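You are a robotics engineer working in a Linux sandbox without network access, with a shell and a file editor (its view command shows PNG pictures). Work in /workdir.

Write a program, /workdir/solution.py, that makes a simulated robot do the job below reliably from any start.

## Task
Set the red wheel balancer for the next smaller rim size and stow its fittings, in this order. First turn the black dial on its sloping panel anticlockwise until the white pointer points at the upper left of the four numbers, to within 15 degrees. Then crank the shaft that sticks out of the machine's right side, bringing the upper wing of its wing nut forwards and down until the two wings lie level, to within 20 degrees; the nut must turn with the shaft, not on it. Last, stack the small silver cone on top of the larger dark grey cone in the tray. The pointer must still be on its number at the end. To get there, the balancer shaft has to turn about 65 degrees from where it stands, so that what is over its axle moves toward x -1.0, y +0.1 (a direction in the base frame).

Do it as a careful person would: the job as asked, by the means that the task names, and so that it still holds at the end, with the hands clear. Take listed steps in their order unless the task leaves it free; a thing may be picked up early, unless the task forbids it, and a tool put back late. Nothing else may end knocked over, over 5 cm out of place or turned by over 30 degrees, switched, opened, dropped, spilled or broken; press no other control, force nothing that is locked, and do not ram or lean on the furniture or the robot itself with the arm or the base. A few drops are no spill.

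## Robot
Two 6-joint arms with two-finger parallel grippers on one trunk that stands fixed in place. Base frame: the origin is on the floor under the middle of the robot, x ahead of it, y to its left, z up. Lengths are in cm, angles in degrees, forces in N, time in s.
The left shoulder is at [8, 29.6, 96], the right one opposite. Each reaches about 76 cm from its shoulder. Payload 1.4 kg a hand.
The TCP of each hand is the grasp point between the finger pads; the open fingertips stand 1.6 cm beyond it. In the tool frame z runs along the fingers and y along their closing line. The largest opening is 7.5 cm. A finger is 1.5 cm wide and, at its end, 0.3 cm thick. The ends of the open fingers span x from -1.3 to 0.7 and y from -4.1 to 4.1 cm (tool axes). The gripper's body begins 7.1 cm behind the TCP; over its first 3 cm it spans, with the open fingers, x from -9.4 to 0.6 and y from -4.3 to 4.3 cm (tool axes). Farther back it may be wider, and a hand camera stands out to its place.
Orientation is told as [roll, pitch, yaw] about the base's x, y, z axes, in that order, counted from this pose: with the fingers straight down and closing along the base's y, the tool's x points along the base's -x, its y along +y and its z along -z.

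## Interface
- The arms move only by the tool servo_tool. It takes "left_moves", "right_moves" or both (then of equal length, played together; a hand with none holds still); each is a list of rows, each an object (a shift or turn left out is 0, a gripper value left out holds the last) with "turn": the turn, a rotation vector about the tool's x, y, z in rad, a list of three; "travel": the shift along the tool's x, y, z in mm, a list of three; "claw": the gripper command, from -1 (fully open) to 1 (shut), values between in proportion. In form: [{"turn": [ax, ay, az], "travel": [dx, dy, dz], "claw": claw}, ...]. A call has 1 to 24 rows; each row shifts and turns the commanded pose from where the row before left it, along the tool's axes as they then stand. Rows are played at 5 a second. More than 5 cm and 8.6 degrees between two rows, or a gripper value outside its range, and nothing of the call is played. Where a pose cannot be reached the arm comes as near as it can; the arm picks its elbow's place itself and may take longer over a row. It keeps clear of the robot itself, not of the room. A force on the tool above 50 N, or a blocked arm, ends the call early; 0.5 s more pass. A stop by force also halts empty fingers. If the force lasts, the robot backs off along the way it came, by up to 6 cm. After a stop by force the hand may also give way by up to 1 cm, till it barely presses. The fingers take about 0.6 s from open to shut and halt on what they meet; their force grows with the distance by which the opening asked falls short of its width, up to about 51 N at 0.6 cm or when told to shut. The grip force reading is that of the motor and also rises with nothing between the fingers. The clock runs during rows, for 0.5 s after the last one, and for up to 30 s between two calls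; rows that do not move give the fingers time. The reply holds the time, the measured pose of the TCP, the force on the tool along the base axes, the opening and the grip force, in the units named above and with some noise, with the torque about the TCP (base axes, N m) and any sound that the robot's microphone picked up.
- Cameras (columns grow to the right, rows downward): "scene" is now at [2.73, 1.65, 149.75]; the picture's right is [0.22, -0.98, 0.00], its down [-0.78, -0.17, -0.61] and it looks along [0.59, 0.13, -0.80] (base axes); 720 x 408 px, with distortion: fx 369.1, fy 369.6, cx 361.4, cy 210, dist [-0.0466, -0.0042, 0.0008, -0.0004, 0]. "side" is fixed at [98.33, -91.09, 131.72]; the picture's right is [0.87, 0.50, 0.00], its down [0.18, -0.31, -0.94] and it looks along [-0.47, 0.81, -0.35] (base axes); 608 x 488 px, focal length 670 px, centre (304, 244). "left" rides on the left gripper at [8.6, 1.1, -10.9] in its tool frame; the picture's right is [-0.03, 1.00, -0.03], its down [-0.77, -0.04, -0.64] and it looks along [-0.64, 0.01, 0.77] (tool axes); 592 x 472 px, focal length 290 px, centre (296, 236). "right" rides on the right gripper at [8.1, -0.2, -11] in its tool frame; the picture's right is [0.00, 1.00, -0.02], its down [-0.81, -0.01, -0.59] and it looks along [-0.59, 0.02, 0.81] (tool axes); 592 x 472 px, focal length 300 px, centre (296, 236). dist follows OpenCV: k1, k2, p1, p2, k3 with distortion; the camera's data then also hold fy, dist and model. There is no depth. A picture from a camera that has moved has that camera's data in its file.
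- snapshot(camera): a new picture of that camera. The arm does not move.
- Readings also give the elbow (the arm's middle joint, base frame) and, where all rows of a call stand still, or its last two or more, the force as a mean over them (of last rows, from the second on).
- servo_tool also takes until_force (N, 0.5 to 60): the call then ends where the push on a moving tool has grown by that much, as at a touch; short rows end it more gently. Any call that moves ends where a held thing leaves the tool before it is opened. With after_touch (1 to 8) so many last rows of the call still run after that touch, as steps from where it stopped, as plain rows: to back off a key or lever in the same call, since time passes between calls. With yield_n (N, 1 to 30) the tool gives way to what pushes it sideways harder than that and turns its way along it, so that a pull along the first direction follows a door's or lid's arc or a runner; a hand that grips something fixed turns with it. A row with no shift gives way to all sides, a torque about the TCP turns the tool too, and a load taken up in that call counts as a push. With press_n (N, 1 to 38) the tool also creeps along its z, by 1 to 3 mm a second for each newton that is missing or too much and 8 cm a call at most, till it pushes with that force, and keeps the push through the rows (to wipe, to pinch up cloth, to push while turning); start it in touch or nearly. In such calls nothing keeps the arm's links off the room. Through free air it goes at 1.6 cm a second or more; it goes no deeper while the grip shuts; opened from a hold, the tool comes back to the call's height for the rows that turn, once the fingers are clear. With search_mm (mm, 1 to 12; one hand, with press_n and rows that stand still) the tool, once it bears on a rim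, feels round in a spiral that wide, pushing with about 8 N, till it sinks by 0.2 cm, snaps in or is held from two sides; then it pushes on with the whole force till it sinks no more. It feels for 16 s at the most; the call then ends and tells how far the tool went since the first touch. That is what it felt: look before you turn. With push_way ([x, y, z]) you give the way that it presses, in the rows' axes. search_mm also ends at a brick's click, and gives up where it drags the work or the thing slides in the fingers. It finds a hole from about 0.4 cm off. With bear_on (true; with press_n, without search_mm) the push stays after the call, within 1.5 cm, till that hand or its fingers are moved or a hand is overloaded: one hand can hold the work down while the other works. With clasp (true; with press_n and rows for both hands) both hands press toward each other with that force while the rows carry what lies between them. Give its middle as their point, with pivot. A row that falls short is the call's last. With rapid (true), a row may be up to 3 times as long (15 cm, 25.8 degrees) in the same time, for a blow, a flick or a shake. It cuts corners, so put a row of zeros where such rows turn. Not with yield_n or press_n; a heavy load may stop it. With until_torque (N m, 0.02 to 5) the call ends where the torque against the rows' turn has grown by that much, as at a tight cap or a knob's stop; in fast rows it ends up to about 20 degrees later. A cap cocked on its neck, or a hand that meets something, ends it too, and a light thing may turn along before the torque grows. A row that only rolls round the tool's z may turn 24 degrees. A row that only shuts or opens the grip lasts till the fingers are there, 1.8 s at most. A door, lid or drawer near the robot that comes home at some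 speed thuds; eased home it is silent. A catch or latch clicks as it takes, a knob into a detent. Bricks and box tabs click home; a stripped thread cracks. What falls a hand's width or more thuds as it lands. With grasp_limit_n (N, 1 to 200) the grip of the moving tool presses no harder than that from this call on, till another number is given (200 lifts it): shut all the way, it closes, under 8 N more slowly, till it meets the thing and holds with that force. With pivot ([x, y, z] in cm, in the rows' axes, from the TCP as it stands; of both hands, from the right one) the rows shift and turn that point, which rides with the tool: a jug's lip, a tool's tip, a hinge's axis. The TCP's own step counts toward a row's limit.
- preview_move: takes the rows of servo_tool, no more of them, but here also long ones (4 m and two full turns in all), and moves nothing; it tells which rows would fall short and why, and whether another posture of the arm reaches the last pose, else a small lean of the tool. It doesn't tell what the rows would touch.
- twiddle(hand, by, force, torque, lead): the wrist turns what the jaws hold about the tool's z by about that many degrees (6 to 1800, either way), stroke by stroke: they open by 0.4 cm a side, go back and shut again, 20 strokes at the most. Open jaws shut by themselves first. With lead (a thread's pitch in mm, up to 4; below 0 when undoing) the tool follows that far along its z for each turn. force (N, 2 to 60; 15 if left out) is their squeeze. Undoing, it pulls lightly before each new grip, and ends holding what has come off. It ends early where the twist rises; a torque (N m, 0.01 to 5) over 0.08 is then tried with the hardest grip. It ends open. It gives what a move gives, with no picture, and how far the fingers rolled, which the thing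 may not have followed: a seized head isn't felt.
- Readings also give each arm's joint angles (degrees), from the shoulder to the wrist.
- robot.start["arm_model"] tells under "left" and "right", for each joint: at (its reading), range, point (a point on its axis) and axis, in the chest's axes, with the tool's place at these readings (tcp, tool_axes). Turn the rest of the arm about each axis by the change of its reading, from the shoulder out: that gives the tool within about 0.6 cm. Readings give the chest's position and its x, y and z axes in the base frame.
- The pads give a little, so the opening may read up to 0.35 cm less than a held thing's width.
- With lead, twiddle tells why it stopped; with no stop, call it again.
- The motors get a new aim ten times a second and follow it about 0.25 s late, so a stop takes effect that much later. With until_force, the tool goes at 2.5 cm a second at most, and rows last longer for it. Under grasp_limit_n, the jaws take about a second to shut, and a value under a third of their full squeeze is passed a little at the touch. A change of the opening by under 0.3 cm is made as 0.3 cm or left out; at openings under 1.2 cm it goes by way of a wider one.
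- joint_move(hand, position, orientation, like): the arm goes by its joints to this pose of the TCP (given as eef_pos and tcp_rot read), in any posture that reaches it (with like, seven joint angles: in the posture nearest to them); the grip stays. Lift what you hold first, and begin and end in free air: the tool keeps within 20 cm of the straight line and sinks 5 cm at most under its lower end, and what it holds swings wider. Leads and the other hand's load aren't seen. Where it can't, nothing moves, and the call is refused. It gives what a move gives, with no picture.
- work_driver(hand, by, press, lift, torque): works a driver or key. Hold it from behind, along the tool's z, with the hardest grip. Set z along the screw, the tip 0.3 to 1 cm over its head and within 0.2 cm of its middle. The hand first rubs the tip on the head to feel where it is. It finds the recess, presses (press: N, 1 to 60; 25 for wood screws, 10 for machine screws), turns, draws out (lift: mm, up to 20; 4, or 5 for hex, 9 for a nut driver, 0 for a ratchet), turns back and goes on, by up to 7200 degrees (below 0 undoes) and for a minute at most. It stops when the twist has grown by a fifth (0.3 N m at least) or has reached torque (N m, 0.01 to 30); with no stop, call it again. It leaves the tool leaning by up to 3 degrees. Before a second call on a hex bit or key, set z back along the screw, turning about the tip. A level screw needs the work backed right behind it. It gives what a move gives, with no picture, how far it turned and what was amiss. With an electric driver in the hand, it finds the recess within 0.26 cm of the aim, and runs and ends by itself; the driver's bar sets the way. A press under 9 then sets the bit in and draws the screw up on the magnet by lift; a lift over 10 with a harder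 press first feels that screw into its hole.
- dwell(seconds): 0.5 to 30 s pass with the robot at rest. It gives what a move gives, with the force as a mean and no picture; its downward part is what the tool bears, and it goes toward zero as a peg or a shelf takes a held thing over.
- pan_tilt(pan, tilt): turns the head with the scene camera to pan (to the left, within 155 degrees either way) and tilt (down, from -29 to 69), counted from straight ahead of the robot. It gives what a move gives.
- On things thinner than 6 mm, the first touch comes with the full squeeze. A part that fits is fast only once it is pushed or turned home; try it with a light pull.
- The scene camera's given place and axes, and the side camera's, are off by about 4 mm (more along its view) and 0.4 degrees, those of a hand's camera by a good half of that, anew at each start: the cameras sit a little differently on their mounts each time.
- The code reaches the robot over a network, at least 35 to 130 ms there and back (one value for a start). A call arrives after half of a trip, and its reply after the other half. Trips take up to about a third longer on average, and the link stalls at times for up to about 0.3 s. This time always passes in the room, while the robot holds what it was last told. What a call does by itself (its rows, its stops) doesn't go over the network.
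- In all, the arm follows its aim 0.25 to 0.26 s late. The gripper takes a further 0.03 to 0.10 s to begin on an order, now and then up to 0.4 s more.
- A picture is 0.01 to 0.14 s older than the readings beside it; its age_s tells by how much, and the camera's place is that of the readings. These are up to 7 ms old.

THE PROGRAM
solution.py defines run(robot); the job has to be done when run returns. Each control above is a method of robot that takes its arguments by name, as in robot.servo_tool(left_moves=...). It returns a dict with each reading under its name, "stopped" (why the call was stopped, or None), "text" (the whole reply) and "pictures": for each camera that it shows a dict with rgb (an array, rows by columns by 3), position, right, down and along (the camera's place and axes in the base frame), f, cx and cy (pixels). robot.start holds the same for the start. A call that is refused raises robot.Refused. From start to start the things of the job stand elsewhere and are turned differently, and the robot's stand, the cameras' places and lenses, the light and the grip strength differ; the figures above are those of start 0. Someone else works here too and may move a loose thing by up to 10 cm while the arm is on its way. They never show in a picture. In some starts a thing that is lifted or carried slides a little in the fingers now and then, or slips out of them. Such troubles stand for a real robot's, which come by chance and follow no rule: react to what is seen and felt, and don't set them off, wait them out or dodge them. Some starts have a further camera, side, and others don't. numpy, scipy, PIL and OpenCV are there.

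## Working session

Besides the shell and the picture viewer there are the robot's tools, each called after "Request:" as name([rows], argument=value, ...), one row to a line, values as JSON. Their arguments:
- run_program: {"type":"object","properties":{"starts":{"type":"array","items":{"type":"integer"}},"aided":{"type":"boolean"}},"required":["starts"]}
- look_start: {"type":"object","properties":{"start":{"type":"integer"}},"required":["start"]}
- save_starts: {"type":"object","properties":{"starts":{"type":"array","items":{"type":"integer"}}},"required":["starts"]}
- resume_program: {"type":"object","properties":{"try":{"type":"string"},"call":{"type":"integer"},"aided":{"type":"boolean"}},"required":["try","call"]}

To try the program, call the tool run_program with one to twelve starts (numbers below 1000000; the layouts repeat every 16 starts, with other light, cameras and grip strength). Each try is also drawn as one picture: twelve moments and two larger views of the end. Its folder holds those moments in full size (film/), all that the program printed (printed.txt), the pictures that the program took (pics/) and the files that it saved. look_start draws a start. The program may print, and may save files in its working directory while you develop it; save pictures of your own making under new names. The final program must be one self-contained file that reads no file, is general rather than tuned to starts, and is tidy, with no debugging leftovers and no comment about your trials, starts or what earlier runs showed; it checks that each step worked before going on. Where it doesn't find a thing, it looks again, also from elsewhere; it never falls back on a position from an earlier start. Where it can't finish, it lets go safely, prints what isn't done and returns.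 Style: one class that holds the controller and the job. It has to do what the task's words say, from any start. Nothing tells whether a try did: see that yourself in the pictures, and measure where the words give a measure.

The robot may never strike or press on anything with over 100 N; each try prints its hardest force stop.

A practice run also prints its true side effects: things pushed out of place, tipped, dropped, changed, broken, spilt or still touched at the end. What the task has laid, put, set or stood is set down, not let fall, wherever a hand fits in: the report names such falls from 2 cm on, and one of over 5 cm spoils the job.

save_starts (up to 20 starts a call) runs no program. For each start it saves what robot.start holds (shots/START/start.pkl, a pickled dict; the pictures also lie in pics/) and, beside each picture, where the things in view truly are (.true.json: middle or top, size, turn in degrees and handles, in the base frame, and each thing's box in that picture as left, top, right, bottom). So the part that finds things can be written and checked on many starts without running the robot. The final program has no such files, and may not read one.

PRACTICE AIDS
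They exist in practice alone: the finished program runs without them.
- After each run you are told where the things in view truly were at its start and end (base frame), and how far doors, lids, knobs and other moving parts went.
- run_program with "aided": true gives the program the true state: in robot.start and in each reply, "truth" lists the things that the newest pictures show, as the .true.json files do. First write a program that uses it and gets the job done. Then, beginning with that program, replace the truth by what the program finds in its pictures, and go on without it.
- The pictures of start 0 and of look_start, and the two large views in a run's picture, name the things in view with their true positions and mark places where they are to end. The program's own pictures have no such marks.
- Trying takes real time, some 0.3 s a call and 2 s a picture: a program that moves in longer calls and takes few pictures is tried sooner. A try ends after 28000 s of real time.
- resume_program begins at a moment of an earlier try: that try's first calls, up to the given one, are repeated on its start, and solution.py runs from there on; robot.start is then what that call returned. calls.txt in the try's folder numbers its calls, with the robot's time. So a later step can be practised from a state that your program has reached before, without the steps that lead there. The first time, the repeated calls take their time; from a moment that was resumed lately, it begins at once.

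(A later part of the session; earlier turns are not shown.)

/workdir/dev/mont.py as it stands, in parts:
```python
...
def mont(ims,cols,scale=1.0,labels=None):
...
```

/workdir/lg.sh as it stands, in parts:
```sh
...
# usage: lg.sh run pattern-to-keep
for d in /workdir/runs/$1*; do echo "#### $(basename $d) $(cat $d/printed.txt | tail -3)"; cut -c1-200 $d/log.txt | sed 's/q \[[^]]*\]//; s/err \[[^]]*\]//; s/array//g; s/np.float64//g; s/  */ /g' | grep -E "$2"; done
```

Request:
run_program(starts=[48,49,53,55,57,58,59,60], aided=true)

```text
start 48: the program ran to its end; ended at 212 s after 143 calls; force stops 0; side effects: none; picture: runs/026_start48/film.png
truly, at the start (base frame, cm): rim size dial middle [70.3, 19.2, 86.3], turned to 160.0 degrees (shut 0.0, open 240.0); balancer shaft middle [44.6, -12.2, 65.4], turned to 25.0 degrees (shut 0.0, open 360.0); centring cone middle [39.2, 27.6, 80.8], turned -93.0 degrees; centring cone middle [38.4, 12.7, 81.0], turned 82.0 degrees; wheel weight middle [30.3, 30.3, 79.6], turned 104.0 degrees; wheel weight middle [30.2, 17.1, 79.6], turned -61.0 degrees; wheel weight middle [30.6, 44.4, 79.6], turned -83.0 degrees; crumpled duster middle [52.1, 24.0, 82.0], its own corners [[42.2, 33.5, 79.3], [44.5, 13.4, 79.3], [61.9, 15.4, 80.6], [58.7, 35.6, 79.3]], 53% lying open; spanner middle [38.0, 48.2, 79.5], turned -94.0 degrees; weights bag middle [54.4, 44.9, 80.4]; wheel weight middle [30.6, 57.4, 79.6], turned -95.0 degrees; balancer wing nut middle [44.1, -21.8, 65.4], turned to -0.0 degrees (shut 0.0, open 180.0); balancer start button middle [68.6, 9.3, 84.7], slid to -0.0 (shut 0.0, open 0.6)
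truly, at the end (base frame, cm): rim size dial middle [70.3, 19.2, 86.3], turned to 78.2 degrees (shut 0.0, open 240.0); balancer shaft middle [44.6, -12.2, 65.4], turned to 89.7 degrees (shut 0.0, open 360.0); centring cone middle [38.8, 12.5, 84.5], turned -87.0 degrees; centring cone middle [38.4, 12.7, 81.0], turned 82.0 degrees; wheel weight middle [30.6, 57.4, 79.6], turned -95.0 degrees; wheel weight middle [30.6, 44.4, 79.6], turned -83.0 degrees; spanner middle [38.0, 48.2, 79.5], turned -94.0 degrees; wheel weight middle [30.3, 30.3, 79.6], turned 104.0 degrees
truly, parts that move: rim size dial turns from 0 (shut) to 240 (open) degrees: 160 at the start, 78.2 to 160.1 on the way, 78.2 at the end; balancer shaft turns from 0 (shut) to 360 (open) degrees: 25 at the start, 25 to 89.7 on the way, 89.7 at the end; balancer wing nut turns from 0 (shut) to 180 (open) degrees: -0 at the start, -0 to 0.1 on the way, 0.1 at the end; balancer start button slides from 0 (shut) to 6 (open) mm: -0 at the start, -0 to -0 on the way, -0 at the end; balancer calibrate button slides from 0 (shut) to 6 (open) mm: -0 at the start, -0 to -0 on the way, -0 at the end

start 49: the program ran to its end; ended at 207 s after 142 calls; force stops 0; side effects: none; picture: runs/026_start49/film.png
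truly, at the start (base frame, cm): rim size dial middle [73.4, 23.3, 87.7], turned to 160.0 degrees (shut 0.0, open 240.0); balancer shaft middle [50.8, -11.5, 66.3], turned to 25.0 degrees (shut 0.0, open 360.0); centring cone middle [40.8, 28.4, 82.0], turned -87.0 degrees; centring cone middle [42.5, 16.7, 82.3], turned 111.0 degrees; wheel weight middle [30.8, 30.7, 80.8], turned -69.0 degrees; wheel weight middle [31.2, 16.3, 80.9], turned -51.0 degrees; wheel weight middle [29.1, 42.4, 80.8], turned -72.0 degrees; balancer wing nut middle [51.3, -21.4, 66.3], turned to -0.0 degrees (shut 0.0, open 180.0); crumpled duster middle [54.4, 26.2, 83.5], its own corners [[44.0, 35.0, 80.5], [48.1, 14.5, 80.5], [64.8, 19.4, 81.7], [59.5, 38.1, 80.5]], 48% lying open; spanner middle [38.6, 48.7, 80.7], turned -85.0 degrees; weights bag middle [54.4, 47.7, 81.7]; wheel weight middle [28.7, 56.9, 80.8], turned -86.0 degrees
truly, at the end (base frame, cm): rim size dial middle [73.4, 23.3, 87.7], turned to 84.2 degrees (shut 0.0, open 240.0); balancer shaft middle [50.8, -11.5, 66.3], turned to 88.7 degrees (shut 0.0, open 360.0); centring cone middle [42.5, 16.9, 85.8], turned -87.0 degrees; centring cone middle [42.5, 16.7, 82.3], turned 111.0 degrees; wheel weight middle [28.7, 56.9, 80.8], turned -86.0 degrees; wheel weight middle [29.1, 42.4, 80.8], turned -72.0 degrees; spanner middle [38.6, 48.7, 80.7], turned -85.0 degrees; wheel weight middle [30.8, 30.7, 80.8], turned -69.0 degrees
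truly, parts that move: rim size dial turns from 0 (shut) to 240 (open) degrees: 160 at the start, 84.2 to 160 on the way, 84.2 at the end; balancer shaft turns from 0 (shut) to 360 (open) degrees: 25 at the start, 25 to 88.7 on the way, 88.7 at the end; balancer wing nut turns from 0 (shut) to 180 (open) degrees: -0 at the start, -0 to 0.1 on the way, 0.1 at the end; balancer calibrate button slides from 0 (shut) to 6 (open) mm: -0 at the start, -0 to -0 on the way, -0 at the end; balancer start button slides from 0 (shut) to 6 (open) mm: -0 at the start, -0 to -0 on the way, -0 at the end

start 53: the program ran to its end; ended at 239 s after 160 calls; force stops 0; side effects: none; picture: runs/026_start53/film.png
truly, at the start (base frame, cm): rim size dial middle [79.6, 4.9, 93.4], turned to 160.0 degrees (shut 0.0, open 240.0); balancer shaft middle [51.9, -29.5, 70.7], turned to 25.0 degrees (shut 0.0, open 360.0); centring cone middle [45.6, 13.7, 87.5], turned -93.0 degrees; centring cone middle [48.9, 2.6, 87.8], turned -28.0 degrees; spanner middle [44.5, 36.3, 86.1], turned -99.0 degrees; weights bag middle [62.0, 32.7, 87.0]; wheel weight middle [35.9, 32.1, 86.2], turned -88.0 degrees; wheel weight middle [35.5, 17.4, 86.1], turned -70.0 degrees; wheel weight middle [35.9, 45.8, 86.1], turned 85.0 degrees; crumpled duster middle [59.9, 9.9, 88.7], its own corners [[49.0, 20.2, 85.9], [52.5, -2.8, 85.9], [70.6, 0.7, 87.3], [66.8, 22.5, 85.8]], 51% lying open; balancer wing nut middle [51.4, -40.0, 70.7], turned to 0.0 degrees (shut 0.0, open 180.0); wheel weight middle [34.8, 2.2, 86.1], turned 123.0 degrees
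truly, at the end (base frame, cm): rim size dial middle [79.6, 4.9, 93.4], turned to 82.8 degrees (shut 0.0, open 240.0); balancer shaft middle [51.9, -29.5, 70.7], turned to 92.1 degrees (shut 0.0, open 360.0); centring cone middle [49.2, 2.3, 91.7], turned -92.0 degrees; centring cone middle [48.8, 2.6, 87.8], turned -28.0 degrees; wheel weight middle [35.9, 45.8, 86.1], turned 85.0 degrees; wheel weight middle [35.9, 32.1, 86.2], turned -88.0 degrees; spanner middle [44.5, 36.3, 86.1], turned -99.0 degrees
truly, parts that move: rim size dial turns from 0 (shut) to 240 (open) degrees: 160 at the start, 82.8 to 160 on the way, 82.8 at the end; balancer shaft turns from 0 (shut) to 360 (open) degrees: 25 at the start, 25 to 92.1 on the way, 92.1 at the end; balancer wing nut turns from 0 (shut) to 180 (open) degrees: 0 at the start, 0 to 0.2 on the way, 0.2 at the end; balancer start button slides from 0 (shut) to 6 (open) mm: -0 at the start, -0 to -0 on the way, -0 at the end; balancer calibrate button slides from 0 (shut) to 6 (open) mm: -0 at the start, -0 to -0 on the way, -0 at the end

start 55: the program ran to its end; ended at 316 s after 222 calls; force stops 0; side effects: none; picture: runs/026_start55/film.png
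truly, at the start (base frame, cm): rim size dial middle [77.9, -4.3, 95.7], turned to 160.0 degrees (shut 0.0, open 240.0); balancer shaft middle [34.9, -15.7, 72.8], turned to 25.0 degrees (shut 0.0, open 360.0); centring cone middle [55.7, 23.2, 89.7], turned -129.0 degrees; centring cone middle [47.1, 9.7, 89.9], turned 69.0 degrees; wheel weight middle [39.2, 20.5, 88.3], turned -98.0 degrees; wheel weight middle [48.6, 30.0, 88.4], turned -115.0 degrees; balancer wing nut middle [28.2, -23.9, 72.8], turned to 0.0 degrees (shut 0.0, open 180.0); wheel weight middle [59.4, 43.0, 88.3], turned -124.0 degrees; balancer start button middle [70.0, -12.0, 93.9], slid to -0.0 (shut 0.0, open 0.6); balancer calibrate button middle [74.1, -15.3, 98.7], slid to -0.0 (shut 0.0, open 0.6); crumpled duster middle [65.0, 11.6, 90.9], its own corners [[62.8, 26.4, 88.0], [51.3, 6.4, 88.1], [67.9, -2.3, 89.5], [78.1, 17.8, 88.0]], 53% lying open; spanner middle [68.5, 42.8, 88.3], turned -125.0 degrees; wheel weight middle [67.4, 55.2, 88.3], turned -124.0 degrees
truly, at the end (base frame, cm): rim size dial middle [77.9, -4.3, 95.7], turned to 85.0 degrees (shut 0.0, open 240.0); balancer shaft middle [34.9, -15.7, 72.8], turned to 92.9 degrees (shut 0.0, open 360.0); centring cone middle [47.4, 9.5, 93.6], turned -129.0 degrees; centring cone middle [47.1, 9.7, 89.9], turned 69.0 degrees; wheel weight middle [39.2, 20.5, 88.3], turned -98.0 degrees; wheel weight middle [48.6, 30.0, 88.4], turned -115.0 degrees
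truly, parts that move: rim size dial turns from 0 (shut) to 240 (open) degrees: 160 at the start, 84.8 to 160 on the way, 85 at the end; balancer shaft turns from 0 (shut) to 360 (open) degrees: 25 at the start, 25 to 92.9 on the way, 92.9 at the end; balancer wing nut turns from 0 (shut) to 180 (open) degrees: 0 at the start, 0 to 0.2 on the way, 0.2 at the end; balancer start button slides from 0 (shut) to 6 (open) mm: -0 at the start, -0 to -0 on the way, -0 at the end; balancer calibrate button slides from 0 (shut) to 6 (open) mm: -0 at the start, -0 to -0 on the way, -0 at the end

start 57: the program ran to its end; ended at 125 s after 90 calls; force stops 0; side effects: none; picture: runs/026_start57/film.png
truly, at the start (base frame, cm): rim size dial middle [77.2, -0.1, 84.7], turned to 160.0 degrees (shut 0.0, open 240.0); balancer shaft middle [37.4, -2.7, 64.2], turned to 25.0 degrees (shut 0.0, open 360.0); centring cone middle [62.4, 27.9, 79.3], turned -140.0 degrees; centring cone middle [55.4, 20.4, 79.5], turned 143.0 degrees; wheel weight middle [47.3, 26.8, 78.1], turned -109.0 degrees; balancer wing nut middle [30.1, -8.7, 64.2], turned to 0.0 degrees (shut 0.0, open 180.0); wheel weight middle [57.0, 36.2, 78.1], turned -120.0 degrees; crumpled duster middle [68.5, 16.2, 80.4], its own corners [[68.4, 30.0, 77.9], [55.6, 14.8, 77.9], [68.6, 3.4, 79.0], [81.3, 19.0, 77.8]], 52% lying open; balancer start button middle [68.9, -5.5, 83.1], slid to -0.0 (shut 0.0, open 0.6)
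truly, at the end (base frame, cm): rim size dial middle [77.2, -0.1, 84.7], turned to 81.3 degrees (shut 0.0, open 240.0); balancer shaft middle [37.4, -2.7, 64.2], turned to 25.0 degrees (shut 0.0, open 360.0); centring cone middle [62.4, 27.9, 79.3], turned -140.0 degrees; centring cone middle [55.4, 20.4, 79.5], turned 143.0 degrees; balancer hood middle [59.3, -54.9, 110.9], turned to -0.0 degrees (shut 58.0, open 0.0)
truly, parts that move: rim size dial turns from 0 (shut) to 240 (open) degrees: 160 at the start, 81.3 to 160.1 on the way, 81.3 at the end; balancer shaft turns from 0 (shut) to 360 (open) degrees: 25 at the start, 25 to 25 on the way, 25 at the end; balancer wing nut turns from 0 (shut) to 180 (open) degrees: 0 at the start, 0 to 0 on the way, 0 at the end; balancer start button slides from 0 (shut) to 6 (open) mm: -0 at the start, -0 to -0 on the way, -0 at the end; balancer hood turns from 58 (shut) to 0 (open) degrees: -0 at the start, -0 to -0 on the way, -0 at the end; balancer calibrate button slides from 0 (shut) to 6 (open) mm: -0 at the start, -0 to -0 on the way, -0 at the end
Stopped, since there is no free way for the right arm. Not done: cranking the shaft, stacking the cones, checking the pointer.

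start 58: the program ran to its end; ended at 125 s after 82 calls; force stops 0; side effects: none; picture: runs/026_start58/film.png
truly, at the start (base frame, cm): rim size dial middle [74.3, 29.1, 83.7], turned to 160.0 degrees (shut 0.0, open 240.0); balancer shaft middle [54.3, -5.0, 63.4], turned to 25.0 degrees (shut 0.0, open 360.0); centring cone middle [43.1, 32.5, 78.5], turned -84.0 degrees; centring cone middle [46.4, 20.4, 78.7], turned -66.0 degrees; wheel weight middle [34.4, 19.6, 77.2], turned -51.0 degrees; wheel weight middle [33.6, 34.1, 77.4], turned -67.0 degrees; wheel weight middle [32.8, 47.3, 77.2], turned -77.0 degrees; crumpled duster middle [56.1, 30.9, 79.5], its own corners [[45.2, 38.6, 77.0], [50.3, 19.6, 76.9], [66.6, 24.0, 78.1], [60.5, 43.0, 76.9]], 51% lying open; spanner middle [38.4, 52.3, 77.2], turned -84.0 degrees; wheel weight middle [30.2, 59.7, 77.2], turned -88.0 degrees; weights bag middle [55.1, 51.3, 77.9]
truly, at the end (base frame, cm): rim size dial middle [74.3, 29.1, 83.7], turned to 79.9 degrees (shut 0.0, open 240.0); balancer shaft middle [54.3, -5.0, 63.4], turned to 27.2 degrees (shut 0.0, open 360.0); centring cone middle [43.1, 32.5, 78.5], turned -84.0 degrees; centring cone middle [46.4, 20.4, 78.7], turned -66.0 degrees; wheel weight middle [30.2, 59.7, 77.2], turned -88.0 degrees; wheel weight middle [32.8, 47.3, 77.2], turned -77.0 degrees; spanner middle [38.4, 52.3, 77.2], turned -84.0 degrees; wheel weight middle [33.6, 34.1, 77.4], turned -67.0 degrees
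truly, parts that move: rim size dial turns from 0 (shut) to 240 (open) degrees: 160 at the start, 79.9 to 160 on the way, 79.9 at the end; balancer shaft turns from 0 (shut) to 360 (open) degrees: 25 at the start, 25 to 27.2 on the way, 27.2 at the end; balancer calibrate button slides from 0 (shut) to 6 (open) mm: -0 at the start, -0 to -0 on the way, -0 at the end; balancer start button slides from 0 (shut) to 6 (open) mm: -0 at the start, -0 to -0 on the way, -0 at the end; balancer wing nut turns from 0 (shut) to 180 (open) degrees: -0 at the start, -0 to 0.7 on the way, 0.7 at the end
Stopped, since the wings stay 61 degrees from level and are not forced. Not done: cranking the shaft, stacking the cones, checking the pointer.

start 59: the program ran to its end; ended at 157 s after 112 calls; force stops 0; side effects: yellow duster was pushed out of place; picture: runs/026_start59/film.png
truly, at the start (base frame, cm): rim size dial middle [83.1, 25.7, 96.4], turned to 160.0 degrees (shut 0.0, open 240.0); balancer shaft middle [60.5, -12.9, 73.3], turned to 25.0 degrees (shut 0.0, open 360.0); centring cone middle [47.8, 29.5, 90.3], turned -84.0 degrees; centring cone middle [53.4, 14.3, 90.6], turned -135.0 degrees; wheel weight middle [36.7, 44.5, 89.0], turned -73.0 degrees; wheel weight middle [34.5, 59.9, 89.0], turned -80.0 degrees; wheel weight middle [35.6, 31.1, 89.0], turned -67.0 degrees; spanner middle [42.6, 52.9, 88.9], turned -82.0 degrees; balancer wing nut middle [61.6, -23.5, 73.3], turned to 0.0 degrees (shut 0.0, open 180.0); wheel weight middle [39.5, 15.2, 89.0], turned -50.0 degrees; weights bag middle [61.4, 50.7, 90.0]
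truly, at the end (base frame, cm): rim size dial middle [83.1, 25.7, 96.4], turned to 83.0 degrees (shut 0.0, open 240.0); balancer shaft middle [60.5, -12.9, 73.3], turned to 29.4 degrees (shut 0.0, open 360.0); centring cone middle [47.8, 29.5, 90.3], turned -84.0 degrees; centring cone middle [53.4, 14.3, 90.6], turned -135.0 degrees; wheel weight middle [34.5, 59.9, 89.0], turned -80.0 degrees; wheel weight middle [36.7, 44.5, 89.0], turned -73.0 degrees; spanner middle [42.6, 52.9, 88.9], turned -82.0 degrees; wheel weight middle [35.6, 31.1, 89.0], turned -67.0 degrees
truly, parts that move: rim size dial turns from 0 (shut) to 240 (open) degrees: 160 at the start, 83 to 160 on the way, 83 at the end; balancer shaft turns from 0 (shut) to 360 (open) degrees: 25 at the start, 25 to 29.4 on the way, 29.4 at the end; balancer wing nut turns from 0 (shut) to 180 (open) degrees: 0 at the start, 0 to 0.5 on the way, 0.5 at the end; balancer start button slides from 0 (shut) to 6 (open) mm: -0 at the start, -0 to -0 on the way, -0 at the end; balancer calibrate button slides from 0 (shut) to 6 (open) mm: -0 at the start, -0 to -0 on the way, -0 at the end
Stopped, since the wings stay 60 degrees from level and are not forced. Not done: cranking the shaft, stacking the cones, checking the pointer.

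start 60: the program ran to its end; ended at 260 s after 174 calls; force stops 0; side effects: none; picture: runs/026_start60/film.png
truly, at the start (base frame, cm): rim size dial middle [80.6, 13.7, 94.9], turned to 160.0 degrees (shut 0.0, open 240.0); balancer shaft middle [53.6, -21.9, 71.9], turned to 25.0 degrees (shut 0.0, open 360.0); centring cone middle [46.0, 21.7, 88.8], turned -91.0 degrees; centring cone middle [48.5, 5.6, 89.1], turned 85.0 degrees; wheel weight middle [35.0, 53.9, 87.5], turned -96.0 degrees; wheel weight middle [36.1, 37.8, 87.5], turned -82.0 degrees; balancer wing nut middle [53.4, -32.5, 71.9], turned to 0.0 degrees (shut 0.0, open 180.0); spanner middle [44.1, 45.4, 87.4], turned 91.0 degrees; wheel weight middle [36.1, 23.5, 87.5], turned 115.0 degrees; wheel weight middle [35.2, 10.5, 87.5], turned -66.0 degrees; weights bag middle [62.1, 41.6, 88.5]
truly, at the end (base frame, cm): rim size dial middle [80.6, 13.7, 94.9], turned to 80.0 degrees (shut 0.0, open 240.0); balancer shaft middle [53.6, -21.9, 71.9], turned to 92.7 degrees (shut 0.0, open 360.0); centring cone middle [48.5, 5.8, 92.7], turned -88.0 degrees; centring cone middle [48.5, 5.6, 89.1], turned 85.0 degrees; wheel weight middle [35.0, 53.9, 87.5], turned -96.0 degrees; wheel weight middle [36.1, 37.8, 87.5], turned -82.0 degrees; spanner middle [44.1, 45.4, 87.4], turned 91.0 degrees; wheel weight middle [36.1, 23.5, 87.5], turned 115.0 degrees
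truly, parts that move: rim size dial turns from 0 (shut) to 240 (open) degrees: 160 at the start, 80 to 160 on the way, 80 at the end; balancer shaft turns from 0 (shut) to 360 (open) degrees: 25 at the start, 25 to 92.7 on the way, 92.7 at the end; balancer wing nut turns from 0 (shut) to 180 (open) degrees: 0 at the start, 0 to 0.2 on the way, 0.2 at the end; balancer start button slides from 0 (shut) to 6 (open) mm: -0 at the start, -0 to -0 on the way, -0 at the end; balancer calibrate button slides from 0 (shut) to 6 (open) mm: -0 at the start, -0 to -0 on the way, -0 at the end
```

```bash
cd /workdir && for s in 57 58 59; do echo "### $s"; cut -c1-190 runs/026_start$s/log.txt | sed 's/array//g; s/np.float64//g; s/  */ /g' | sed 's/err \[[^]]*\]//'; done
```

```text
### 57
 30.3 look left True (251, 0.86)  moved [-0. 0.8 0.3]
 30.3 plan left [ 1.8 0.3 12. 5.5 24.3] [-22.8 81. 34.2 -2.3 -15.4 109.4]
 33.2 look left True (251, 0.9)  moved [0.1 0.1 0.1]
 34.9 look left True (232, 0.89)  moved [-0. 0. -0.]
 34.9 missing 79.0 80
 39.6 look left True (264, 0.92)  moved [0. 0. 0.1]
 44.3 in F [-8.6 -4.3 2.8] w 4.7 q [-23. 81. 34. -2. -15. 109.] lag [-0. 0. 0.1]
 50.8 STOP stopped in row 2 (left hand): the held thing left the tool; the commanded pose is now the measured one
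 50.8 rolled F [1.9 0.9 0.8] w 3.12 q [-23. 86. 21. 6. -14. 85.] lag [0. 0.4 0.6]
 54.9 look left True (215, 0.88)  moved [-0.1 -0.1 -0.1]
 54.9 missing 58.0 58
 59.8 look left True (255, 0.88)  moved [0. 0.1 0.1]
 64.4 in F [-9.1 -3.9 2.1] w 4.7 q [-23. 81. 34. -2. -15. 109.] lag [-0. -0. 0.1]
 70.7 rolled F [ 0.7 0.6 -0.5] w 3.43 q [-23. 85. 24. 4. -15. 86.] lag [0.1 0.2 0.4]
 74.8 look left True (218, 0.88)  moved [-0. -0.1 -0.1]
 74.8 missing 35.0 34
 79.8 look left True (247, 0.86)  moved [0.1 0.1 0.1]
 84.4 in F [-9.4 -4.3 1.7] w 4.63 q [-23. 81. 34. -3. -16. 109.] lag [-0.1 0.1 -0. ]
 90.2 rolled F [-4. -1.9 1.9] w 3.5 q [-23. 86. 22. 4. -15. 86.] lag [0.2 0.3 0.4]
 94.1 look left True (216, 0.87)  moved [-0. -0.1 -0.1]
 94.1 missing 8.0 8
 98.7 look left True (250, 0.83)  moved [0. 0.1 0. ]
 103.3 in F [-8.5 -3.5 0.9] w 4.61 q [-23. 84. 27. 3. -15. 101.] lag [ 0.1 0.1 -0. ]
 107.2 rolled F [-3. -0.9 0.3] w 3.55 q [-23. 86. 20. 6. -15. 95.] lag [0.2 0.3 0.4]
 111.1 look left True (231, 0.89)  moved [-0. -0.1 -0. ]
 111.1 missing 1.0 1
### 58
 27.9 look left True (293, 0.92)  moved [-0.9 0.2 0.4]
 27.9 plan left [ 1.9 2. 23. 4.4 9. ] [-8.7 63.9 59.2 6.3 16.4 91.6]
 31.0 look left True (283, 0.92)  moved [ 0. -0.2 0.2]
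 32.4 look left True (290, 0.9)  moved [0. 0. 0.]
 32.4 missing 80.0 80
 37.4 look left True (286, 0.84)  moved [0. 0. 0.]
 42.2 in F [-8.2 2.2 1.6] w 4.99 q [-8. 64. 59. 6. 16. 91.] lag [0.1 0. 0.1]
 50.5 rolled F [-8.4 2.8 1.6] w 3.38 q [-7. 68. 46. 15. 14. 48.] lag [ 0.3 -0. 0. ]
 54.6 look left True (290, 0.9)  moved [-0. 0.1 -0.1]
 54.6 missing 29.0 29
 59.7 look left True (282, 0.86)  moved [ 0.1 -0.1 0.1]
 64.3 in F [-8. 1.4 2.1] w 5.17 q [-8. 64. 58. 8. 16. 83.] lag [0. 0. 0.1]
 71.0 rolled F [-3.1 1.2 1.7] w 3.27 q [-8. 66. 50. 13. 15. 57.] lag [0.1 0. 0.2]
 75.1 look left True (296, 0.92)  moved [-0. 0.1 -0.1]
 75.1 missing 0.0 0
 94.2 look right True (165, 0.84)  moved [-1.3 0.2 1.2]
 94.2 plan [ 4.1 12.4 -5.7] 9.5
 97.7 look right True (176, 0.82)  moved [0. 0. 0.]
wing (([24.8, 0.5, 0.6]), 61, (0.76))
 97.7 wing 24.85 (25.0, -0.0)
 101.5 look right True (107, 0.74)  moved [-0.1 -0.3 -0.2]
 103.2 push 15 25.0 F [ 3.2 -0. -0.1] w 0.0 q [ 15. 76. 37. 75. 12. -104.] lag [0.3 0. 0.7]
 104.6 STOP stopped in row 4 (right hand): the force on the tool changed by as much as was asked; the commanded pose now lies on the row's line, as far along as the tool got
 104.6 push 19 25.5 F [-1.8 0.2 -0.1] w 0.0 q [ 15. 76. 41. 73. 12. -104.] lag [ 0.3 0.1 -0.1]
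 107.9 look right True (185, 0.85)  moved [-0.1 0.2 0. ]
wing (([25.8, 0.5, -1. ]), 58, (0.74))
 107.9 wing 25.78 (25.5, 0.1)
 111.8 look right True (120, 0.77)  moved [ 0. -0.2 -0. ]
 113.9 push 16 25.5 F [-4.5 -1.2 1.2] w 0.0 q [ 15. 76. 39. 74. 12. -103.] lag [ 0.1 0.1 -0. ]
 115.0 STOP stopped in row 2 (right hand): the force on the tool changed by as much as was asked; the commanded pose now lies on the row's line, as far along as the tool got
 115.0 push 20 27.2 F [-1.2 -1. 0.1] w 0.0 q [ 15. 76. 41. 72. 12. -103.] lag [ 0.5 0.1 -0.4]
 118.6 look right True (184, 0.86)  moved [-0. 0.2 0. ]
wing (([28.6, 1.7, -0.3]), 52, (0.6))
 118.6 wing 28.65 (27.2, 0.7)
### 59
 26.9 look left True (252, 0.78)  moved [-1. 0.2 3.2]
 26.9 plan left [ 1.9 -1.2 12. -2.5 -35.3] [ -1.8 78.9 21.7 4.6 8.1 -77.9]
 30.5 look left True (290, 0.83)  moved [-0.2 0.2 -0.3]
 32.1 look left True (239, 0.81)  moved [ 0. -0.1 0.1]
 32.1 missing 80.0 80
 37.0 look left True (237, 0.77)  moved [ 0.3 -0.5 -0.2]
 41.7 in F [-13.1 3. 4.7] w 5.02 q [ -2. 76. 23. 9. 10. -82.] lag [-0.4 0.3 0.4]
 47.5 rolled F [11. -0.8 2. ] w 4.2 q [ -2. 75. 31. 0. 10. -104.] lag [ 0. -0. 0.3]
 51.7 look left True (221, 0.74)  moved [-0.1 0.2 0.1]
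 51.7 missing 53.0 54
 56.7 look left True (235, 0.73)  moved [ 0.2 -0.3 -0.2]
 61.2 in F [-8.8 2.6 4.4] w 5.0 q [ -2. 77. 21. 9. 10. -82.] lag [-0.2 0.5 0.6]
 67.5 rolled F [14.3 -1.2 0.6] w 4.22 q [ -2. 75. 32. -1. 10. -106.] lag [0.1 0. 0.3]
 71.6 look left True (233, 0.78)  moved [-0.1 0.2 0.1]
 71.6 missing 30.0 31
 76.5 look left True (228, 0.7)  moved [ 0.1 -0.2 -0.1]
 81.1 in F [-9.3 2.1 3.2] w 5.02 q [ -2. 77. 21. 9. 10. -82.] lag [-0.1 0.4 0.7]
 87.0 rolled F [ 1.3 -0.1 0.9] w 4.16 q [ -2. 75. 31. -1. 9. -105.] lag [0.1 0.1 0.3]
 91.4 look left True (235, 0.8)  moved [-0.1 0.2 0.1]
 91.4 missing 7.0 8
 96.1 look left True (228, 0.78)  moved [ 0.1 -0.1 -0.1]
 100.7 in F [-10.8 1.9 2.6] w 4.94 q [ -2. 75. 29. 3. 10. -91.] lag [-0.2 0.2 0.4]
 104.0 rolled F [ 5.8 -0.7 1.2] w 4.14 q [ -2. 75. 30. 0. 10. -97.] lag [ 0.1 -0.1 0.3]
 107.9 look left True (242, 0.82)  moved [-0. 0.1 0.1]
 107.9 missing 1.0 3
 126.5 look right True (177, 0.85)  moved [ 0.3 -0.3 1.7]
 126.5 plan [ 5. 10. -5.1] 9.5
 130.0 look right True (150, 0.85)  moved [-0. 0.1 -0.1]
wing (([25.2, 0.5, -1.4]), 55, (0.72))
 130.0 wing 25.18 (25.0, 0.0)
 133.7 look right True (126, 0.85)  moved [-0. -0. -0.2]
 135.5 push 15 25.0 F [ 1.5 -0.8 1.7] w 0.0 q [ 8. 61. 44. 70. -0. -108.] lag [-0. -0. 0.2]
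 136.9 push 20 26.0 F [ 8. -0.6 0.1] w 0.0 q [ 8. 60. 49. 67. -0. -108.] lag [ 0.2 0. -0.7]
 138.0 STOP stopped in row 3 (right hand): the force on the tool changed by as much as was asked; the commanded pose now lies on the row's line, as far along as the tool got
 138.0 push 24 27.6 F [-5.6 0.1 -0.2] w 0.0 q [ 8. 60. 48. 68. 0. -108.] lag [ 1. 0.1 -0.1]
 141.4 look right True (149, 0.82)  moved [-0. 0.1 0. ]
wing (([27.8, 0.8, -3. ]), 61, (0.7))
 141.4 wing 27.85 (27.6, 0.1)
 145.2 look right True (130, 0.87)  moved [ 0.1 -0. -0.1]
 146.9 push 18 27.6 F [ 0.6 -0.1 0.9] w 0.0 q [ 8. 60. 46. 70. -0. -108.] lag [ 0. 0. -0.3]
 148.1 STOP stopped in row 3 (right hand): the force on the tool changed by as much as was asked; the commanded pose now lies on the row's line, as far along as the tool got
 148.1 push 22 29.4 F [-4.8 0.6 -0.2] w 0.0 q [ 7. 59. 50. 67. -0. -108.] lag [ 0.4 -0.1 -0.9]
 151.7 look right True (150, 0.85)  moved [-0. 0. 0.1]
wing (([29.9, 0.6, -2.4]), 69, (0.73))
 151.7 wing 29.93 (29.4, 0.5)
```

```bash
cd /workdir && for d in runs/026* runs/021* runs/018*; do echo "### $d"; grep ' push ' $d/log.txt | sed 's/array//g; s/np.float64//g; s/  */ /g; s/\[ /[/g' | awk '{printf "%s/%s:%s,%s ", $3,$4,$6,$8}' | tr -d '[]' | cut -c1-420; echo; grep -E '^ *[0-9.]+ wing' $d/log.txt | tail -1; done
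```

```text
### runs/026_start48
17/25.0:3.3,-2.2 21/25.0:6.5,-2.4 25/25.0:1.8,-0.2 29/25.1:4.8,-1.9 34/28.3:3.9,-1.7 38/34.2:4.9,-1.5 42/39.5:4.7,-1.8 46/43.8:3.5,-0.3 51/48.3:1.6,-1.1 55/52.8:3.7,-2.9 59/56.2:2.6,-0.8 63/62.4:3.1,-1.6 68/65.9:2.9,-1.6 72/70.6:1.5,-0.5 76/74.9:1.3,-0.7 80/78.7:0.8,1.2 85/84.7:1.,1.9 89/89.7:0.4,3.3 

 130.4 wing 90.76 (89.7, 0.1)
### runs/026_start49
14/25.0:5.3,-0.9 18/25.0:6.3,-1.8 22/25.0:5.7,-2.6 26/25.2:6.,-1.1 30/32.6:4.8,-1.6 35/36.4:5.1,-2.3 39/39.3:4.5,-0.7 43/44.5:4.7,-1.4 47/48.1:4.7,-2.4 51/52.5:3.3,-2.1 56/56.3:3.9,-1.9 60/59.5:4.8,-2.1 64/64.0:3.9,-1.1 68/67.4:3.6,-1.8 72/70.0:1.1,0.2 76/74.2:2.2,3. 81/81.0:2.,2.4 85/83.2:1.5,2.4 89/88.7:0.8,2.2 

 130.1 wing 89.33 (88.7, 0.1)
### runs/026_start53
15/25.0:6.8,-0.9 20/25.0:4.6,-1.2 24/25.1:9.3,-1.2 28/33.8:5.9,-1.1 33/36.9:4.7,-0.5 37/42.1:9.7,-2.2 41/45.1:5.8,-2.2 46/51.6:5.3,-2.3 50/53.3:5.5,-1. 54/59.4:7.3,-2.4 59/63.9:5.,-0.6 63/68.1:4.2,-1.2 67/72.7:5.1,-1.2 72/76.1:3.4,-0.3 76/81.0:2.6,-0.7 80/84.0:2.,-0.1 85/85.3:-0.3,3.2 89/92.1:1.5,1.4 

 152.6 wing 92.86 (92.1, 0.2)
### runs/026_start55
15/25.0:2.2,-0.6 20/25.0:3.2,-1.1 24/26.8:3.7,-1.1 28/31.1:3.3,-0.3 33/34.7:3.2,-1. 37/39.4:2.9,-0.7 41/43.8:4.5,-1.5 46/47.8:2.9,-1. 50/52.1:2.2,-0.8 54/55.7:4.,0.5 59/60.8:1.4,2.4 63/66.1:1.1,2.2 67/70.4:1.7,2.5 72/75.5:0.7,2.2 76/78.8:-0.4,2.1 80/84.3:0.5,2.2 85/88.5:1.1,0.5 89/92.9:0.8,1.9 

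 154.0 wing 92.89 (92.9, 0.2)
### runs/026_start57

### runs/026_start58
15/25.0:3.2,-0.1 19/25.5:-1.8,-0.1 16/25.5:-4.5,1.2 20/27.2:-1.2,0.1 

 118.6 wing 28.65 (27.2, 0.7)
### runs/026_start59
15/25.0:1.5,1.7 20/26.0:8.,0.1 24/27.6:-5.6,-0.2 18/27.6:0.6,0.9 22/29.4:-4.8,-0.2 

 151.7 wing 29.93 (29.4, 0.5)
### runs/026_start60
15/25.0:6.5,-1.1 19/25.0:6.6,-0.3 24/26.5:9.1,-0.9 28/34.6:7.3,-1.8 33/37.2:9.4,-1.1 37/42.2:6.8,-1. 41/46.4:4.9,-1.1 46/50.1:5.5,-1.1 50/55.3:6.1,-0.5 54/60.1:5.3,-1.4 59/65.1:2.8,-1. 63/67.9:2.5,0.4 67/72.2:1.3,0.2 72/75.6:0.7,2.1 76/80.5:-0.2,1.3 80/83.4:-0.4,2. 85/88.8:0.1,2. 89/92.6:0.8,2.6 

 176.3 wing 89.07 (92.7, 0.2)
### runs/021_start33
14/25.0:6.,-0.4 18/26.0:6.,-1.5 22/26.0:5.2,-2.3 27/26.1:4.9,-1.6 31/31.9:5.5,-1.7 35/36.7:4.5,-1.1 39/39.7:5.6,-2.1 43/44.8:6.,-0.6 47/48.4:4.8,-1.2 52/52.6:4.2,-1.5 56/56.7:3.5,-1. 60/61.2:4.,-1.8 64/64.9:2.3,-0.3 68/71.3:3.,-1.2 72/73.2:2.5,-0.5 77/77.6:1.1,1.1 81/81.1:0.8,1.6 85/86.1:-0.9,1.6 89/89.8:-0.5,2.4 

 126.6 wing 89.29 (89.8, 0.6)
### runs/021_start34
15/25.8:4.2,0.8 19/25.8:7.5,-0.3 23/25.8:6.9,-0.3 27/25.8:6.5,0.3 31/30.6:5.7,0.2 35/36.4:5.3,-0.5 40/39.4:2.9,-0.3 44/43.8:6.,0.3 48/47.6:6.2,0.3 52/51.2:5.1,0.2 56/55.4:5.,-0.4 60/59.7:4.5,0.2 64/65.4:3.9,-0.5 68/69.0:3.6,-0.1 73/73.9:2.9,-0.3 77/75.6:0.7,0.5 81/78.8:-0.2,2.9 85/85.3:-0.1,1.6 89/90.8:1.1,2.4 

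 128.8 wing 91.17 (90.8, 0.7)
### runs/021_start38
15/25.0:1.4,0.2 19/25.0:5.9,-1. 23/25.0:4.8,-0.5 27/25.7:3.8,-0.3 31/36.1:2.8,-1.2 35/36.2:5.7,-1. 39/42.6:4.8,-0.4 44/44.8:5.3,0.4 48/50.4:3.5,-0.8 52/53.6:4.9,-0.6 56/57.9:5.1,-2.6 60/61.5:3.9,-0.2 64/65.4:2.6,0.2 68/69.0:1.5,0.8 72/72.9:0.5,2.1 77/78.9:-0.8,3. 81/83.6:0.3,1.6 85/87.9:2.3,0.5 89/90.4:-2.6,4.1 

 159.1 wing 91.36 (90.5, 0.1)
### runs/021_start42
14/25.0:6.7,-2.1 18/25.0:2.1,-1.9 22/25.0:8.3,-1.6 27/28.8:6.,-0.9 31/37.4:5.3,-1.4 35/40.8:5.9,-0.5 39/43.3:6.1,-0.5 43/49.0:4.3,-3. 47/50.7:6.2,-2.4 52/55.4:4.8,-2.1 56/59.0:5.3,-1.3 60/63.0:3.7,-1. 64/66.2:4.,-1.5 68/71.3:1.5,-1. 72/74.1:2.4,0.7 77/76.9:-0.4,2.6 81/84.2:1.,3. 85/87.6:-0.2,3.4 89/91.0:0.6,1.9 

 197.5 wing 91.77 (91.2, 0.1)
### runs/021_start44
15/25.0:6.8,-1. 19/25.0:7.1,-0.9 23/25.0:7.3,-1.1 27/30.0:5.3,-1.3 31/36.3:4.8,-0.2 35/38.4:5.2,-1. 40/44.6:4.4,-1.2 44/47.7:3.9,-1.6 48/52.8:4.7,-1.3 52/56.8:-1.2,-0.7 56/60.4:4.4,-0.9 60/65.8:4.4,-1.4 64/68.1:3.,-2.1 68/72.7:3.3,-0.6 73/77.2:2.9,-1.3 77/80.9:1.2,-0.7 81/84.4:1.7,0.4 85/87.1:0.1,2.4 89/92.9:0.2,2.9 

 255.3 wing 93.17 (92.9, 0.2)
### runs/021_start45
15/32.3:2.6,0.2 19/32.3:3.3,-1.9 24/32.3:7.8,-2.8 28/32.3:8.8,-1.1 32/32.3:8.5,-1.1 37/32.4:6.7,-1.3 41/37.6:7.2,-1.2 46/43.2:5.7,-2.2 50/46.9:5.,-1.8 54/51.6:4.5,-0.6 59/55.0:5.4,-1.1 63/60.5:5.8,-3.6 67/64.1:5.6,-1.7 72/67.7:3.6,-0.8 76/70.4:2.9,-1.5 80/71.9:0.3,1.3 85/77.1:1.1,1.9 89/83.3:0.3,2.4 

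 132.7 wing 84.98 (83.8, 0.6)
### runs/021_start46
14/25.0:-0.1,1.2 18/25.0:0.3,1.8 22/25.5:0.8,1. 26/28.1:1.3,0.9 31/31.9:2.7,1.5 35/36.6:1.4,2.3 39/41.6:-0.1,2.6 43/45.2:-0.9,2.4 47/48.1:0.6,2.5 51/51.7:0.9,2.6 56/55.6:-0.1,2.1 60/60.8:-0.5,2.4 64/65.5:-0.7,3. 68/69.6:-0.3,2.1 72/72.3:0.1,3.8 76/78.7:0.1,2.1 81/81.7:-0.2,4. 85/87.1:0.5,2. 89/91.2:1.1,2.9 

 130.6 wing 92.84 (91.3, 0.2)
### runs/021_start47
14/25.0:2.8,-0.3 18/25.0:0.1,-1.1 22/25.0:4.,-1.7 27/25.3:5.8,-1. 31/32.9:4.9,-1.8 35/36.1:4.3,-1.9 39/40.3:4.1,-2.2 43/44.2:3.,-2. 47/48.7:1.4,-1.4 52/52.4:6.,-2.7 56/57.3:4.2,-2.2 60/59.9:3.4,-1.6 64/63.9:3.,-1.8 68/68.7:2.4,-0.4 72/70.8:4.,-0.1 77/74.6:1.7,1.9 81/80.6:2.,1.2 85/84.8:2.3,2.6 89/88.8:2.3,2. 

 129.7 wing 89.62 (88.8, 0.1)
### runs/018_start16

### runs/018_start18

### runs/018_start25

### runs/018_start27

### runs/018_start30
```

View /workdir/runs/026_start59/film.png

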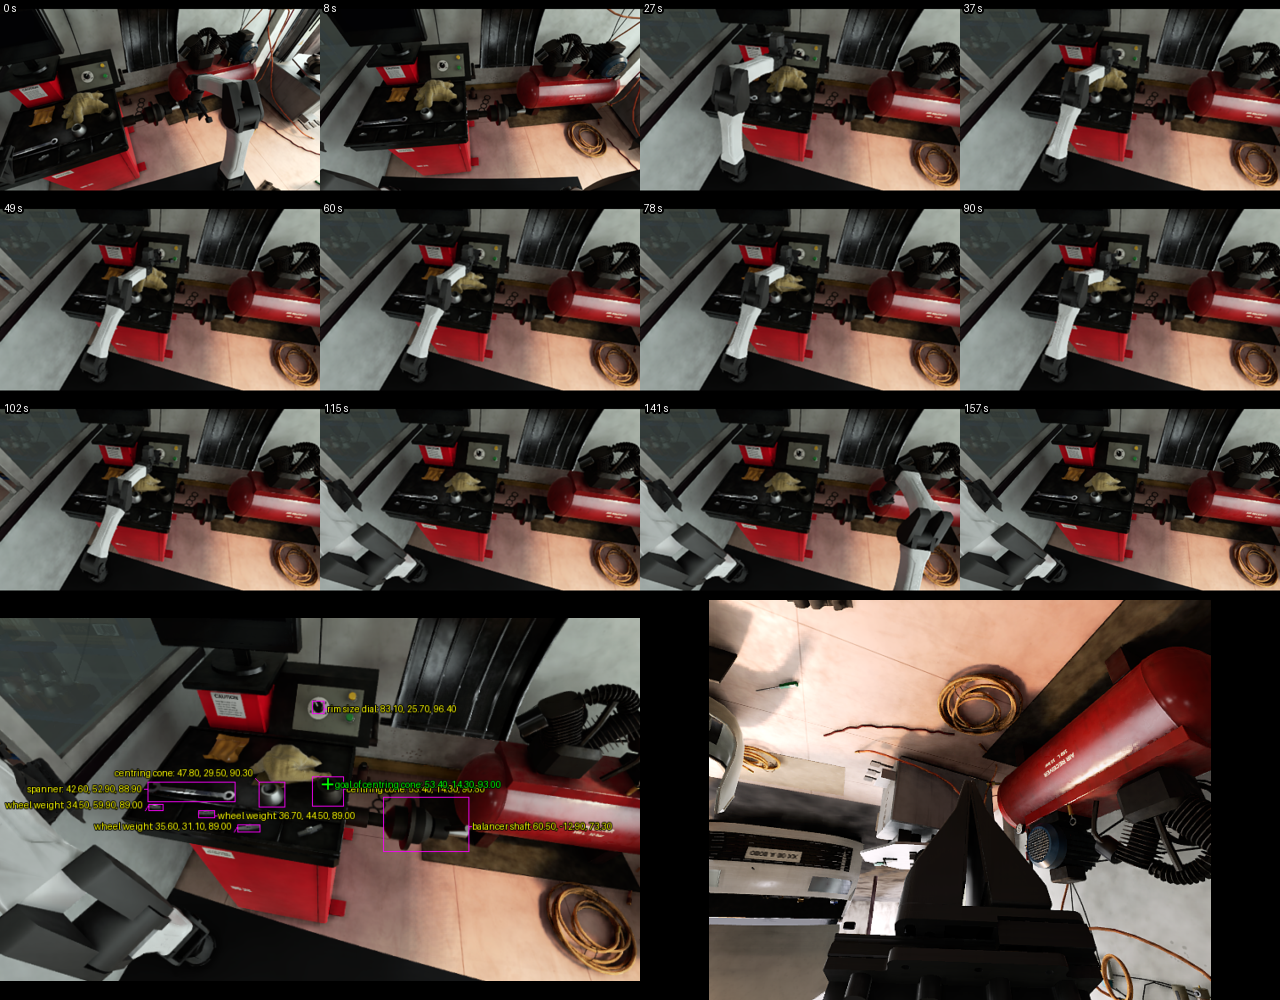

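```bash
cd /workdir && ls runs/026_start59/film runs/026_start59/pics | head -60; cat dev/mont.py; for d in runs/0*; do s=${d##*start}; m=$((s%16)); if [ -f $d/log.txt ]; then p=$(grep -m1 -E 'plan (left|right)' $d/log.txt | sed 's/  */ /g' | cut -c1-130); [ -n "$p" ] && echo "$m $(basename $d) $p"; fi; done | sort -n
```

```text
runs/026_start59/film:
00_0s.png
01_8s.png
02_27s.png
03_37s.png
04_49s.png
05_60s.png
06_78s.png
07_90s.png
08_102s.png
09_115s.png
10_141s.png
11_157s.png

runs/026_start59/pics:
000_left.json
000_left.png
000_right.json
000_right.png
000_scene.json
000_scene.png
000_side.json
000_side.png
001_left.json
001_left.png
002_right.json
002_right.png
007_scene.json
007_scene.png
010_scene.json
010_scene.png
014_left.json
014_left.png
016_left.json
016_left.png
019_left.json
019_left.png
024_left.json
024_left.png
040_left.json
040_left.png
046_left.json
046_left.png
062_left.json
062_left.png
067_left.json
067_left.png
083_left.json
083_left.png
089_left.json
089_left.png
101_left.json
101_left.png
108_right.json
108_right.png
111_right.json
111_right.png
116_right.json
116_right.png
123_right.json
import sys,cv2,numpy as np
def mont(ims,cols,scale=1.0,labels=None):
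    ims=[cv2.resize(i,None,fx=scale,fy=scale,interpolation=cv2.INTER_AREA if scale<1 else cv2.INTER_CUBIC) if scale!=1 else i.copy() for i in ims]
    h=max(i.shape[0] for i in ims);w=max(i.shape[1] for i in ims)
    rows=(len(ims)+cols-1)//cols
    M=np.zeros((rows*h,cols*w,3),np.uint8)
    for k,i in enumerate(ims):
        if i.ndim==2: i=cv2.cvtColor(i,cv2.COLOR_GRAY2BGR)
        if labels: cv2.putText(i,str(labels[k]),(4,16),0,0.55,(0,255,255),2)
        M[k//cols*h:k//cols*h+i.shape[0],k%cols*w:k%cols*w+i.shape[1]]=i
    return M
if __name__=='__main__':
    out,cols,scale=sys.argv[1],int(sys.argv[2]),float(sys.argv[3])
    fs=sys.argv[4:]
    cv2.imwrite(out,mont([cv2.imread(f) for f in fs],cols,scale,['/'.join(f.split('/')[-3:]).replace('pics/','').replace('.png','') for f in fs]))
0 010_start0  26.4 plan left 3.3567815332179323 [ 2. 40.7 37.6 12.1] [-22.9 58.7 72.6 -19.8 44.5 64.2]
0 011_start0  28.2 plan left 4.2 [ 1.8 -0.2 15.5 29.5 1.1] [-23. 74.3 29.2 31.7 43.3 21.9]
0 012_start0  33.2 plan left [ 2.1 2. 21.2 2.1 1.1] [-17.1 55.5 63.9 16.8 12.4 96.8]
0 026_start48  28.3 plan left [ 2.1 2. 23. 2.1 6.9] [-17.7 53.4 71.8 5.1 15. 93. ]
1 021_start33  27.4 plan left [ 1.8 1.7 23. 1.1 -6.4] [ -2.3 62.7 44.5 24.8 -0.2 -56.5]
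1 026_start49  26.5 plan left [ 2.5 1.9 23. 1.9 8.8] [-12.3 59.8 58.7 12.4 12.7 96. ]
2 013_start2  25.4 plan left [ 2.5 -0.6 22.6 -2.8 -28.7] [ 5.6 69.3 29.1 10.7 -4.6 -63.9]
2 021_start34  26.4 plan left [ 2.7 -0.3 18.3 -1.7 -28.4] [ 5.7 68.6 30.6 10.1 -5.4 -69. ]
3 013_start3  26.3 plan right [ 1.2 0.3 12. 9. 21.6] [ 20.6 59. 44.8 21.2 -32.8 108.9]
4 013_start4  27.3 plan right [ 1.2 -0.2 12. 7.8 23.5] [ 16.8 60.6 46.2 18.3 -33.5 108.8]
5 010_start5  27.1 plan left 2.734125519781208 [ 0.6 18.9 41.1 4.5] [-15.3 75.3 32.6 -8.9 1. -83.4]
5 011_start5  29.8 plan left 2.6 [ 1.8 -1.6 15.2 33.4 6.1] [-19.7 76.2 29.2 0.6 17. -62.7]
5 012_start5  30.3 plan left [ 1.5 -1.6 9.9 33.9 32.2] [-19.4 78.5 23.7 3.3 14.8 -62. ]
5 026_start53  29.1 plan left [ 2.2 -0.4 12. -1.1 -32.7] [-19.1 79.3 22.7 4.8 14.1 -75.8]
6 021_start38  26.5 plan left [ 2.1 -0.6 17.3 -1.9 -31.8] [ -9. 74.3 26.4 5.6 2.8 -66. ]
7 010_start7  24.4 plan right 2.3929399821316997 [ 1.2 18.4 44.3 15.1] [ 26.3 72.1 32.2 -3.5 -38.7 94.8]
7 011_start7  27.1 plan right -0.7 [-0.2 -2.3 15.4 46.4 0.7] [ 21.3 64.4 46.2 -4.9 -18.8 80.3]
7 012_start7  27.6 plan right [-0.4 -0.4 8.2 56.6 20.2] [ 23.3 75.1 22. 3.9 -9.8 -15.9]
7 013_start7  27.9 plan left [ 0.8 -2.9 12. 1.4 40.5] [-25.4 80.4 27.8 -11.7 -12.6 102.4]
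7 026_start55  29.3 plan left [ 1. -2.7 12. -2.7 41.3] [-25.2 79.6 28.8 -12.9 -13.3 96.8]
8 012_start8  29.9 plan right [ 1.2 1.2 11.9 44.8 22.7] [ 20.7 70.3 25.7 12.4 -24.1 -23. ]
8 013_start8  26.7 plan right [ 1.2 -2.1 12. -15.4 -38.1] [ 24.4 73.4 26. 11.8 -30.9 -86. ]
9 012_start9  31.8 plan left [ 1.6 -3.1 9.4 28.5 26.8] [-23.3 79.5 40.9 -10.8 -13.7 108.3]
9 026_start57  30.3 plan left [ 1.8 0.3 12. 5.5 24.3] [-22.8 81. 34.2 -2.3 -15.4 109.4]
10 021_start42  27.6 plan left [ 1.7 1.6 18.6 -0.8 -2.8] [ 1.7 66.2 46.1 20.6 3. -64.4]
10 026_start58  27.9 plan left [ 1.9 2. 23. 4.4 9. ] [-8.7 63.9 59.2 6.3 16.4 91.6]
11 012_start11  27.6 plan left [ 1. -2.5 9.9 39.2 38. ] [ -1.8 78.1 23.7 -0.4 6.9 -59.5]
11 026_start59  26.9 plan left [ 1.9 -1.2 12. -2.5 -35.3] [ -1.8 78.9 21.7 4.6 8.1 -77.9]
12 021_start44  30.1 plan left [ 3.2 0.4 13.9 -0.5 -23.9] [-11. 68.2 32.8 9.7 7.6 -80.8]
12 026_start60  27.2 plan left [ 3.3 1.5 12. -2.4 -23.7] [-11.9 67.9 34.4 8.9 12. -85.4]
13 021_start45  28.3 plan left [ 1.7 0. 22. 1.5 -17.3] [ -0.4 74.6 30. 11.6 -1.1 -65.8]
14 013_start14  26.0 plan right [ 2.2 1.9 21.8 7.6 6.4] [ -4.8 41.6 65.3 37. -21.5 108.8]
14 021_start46  26.8 plan right [ 2.3 2. 21.2 7.6 6.4] [ -4.8 42.2 64.4 37.2 -21.7 108.9]
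15 021_start47  28.7 plan left [ 1.9 1.3 23. 1.9 -9.5] [-13.1 68.6 38.7 21.1 2.6 -51. ]
```

```bash
cd /workdir && python - <<'EOF'
import cv2,sys,glob
sys.path.insert(0,'dev')
from mont import mont
fs=sorted(glob.glob('runs/026_start59/film/*.png'))
ims=[cv2.imread(f) for f in fs]; print(ims[0].shape)
sel=[1,2,3,4,5,6,7,8,9]
h,w=ims[0].shape[:2]
cv2.imwrite('view/a.png',mont([ims[i][int(.1*h):int(.62*h),int(.25*w):int(.65*w)] for i in sel],3,1.6,[fs[i].split('/')[-1] for i in sel]))
EOF
```

```text
(400, 640, 3)
```

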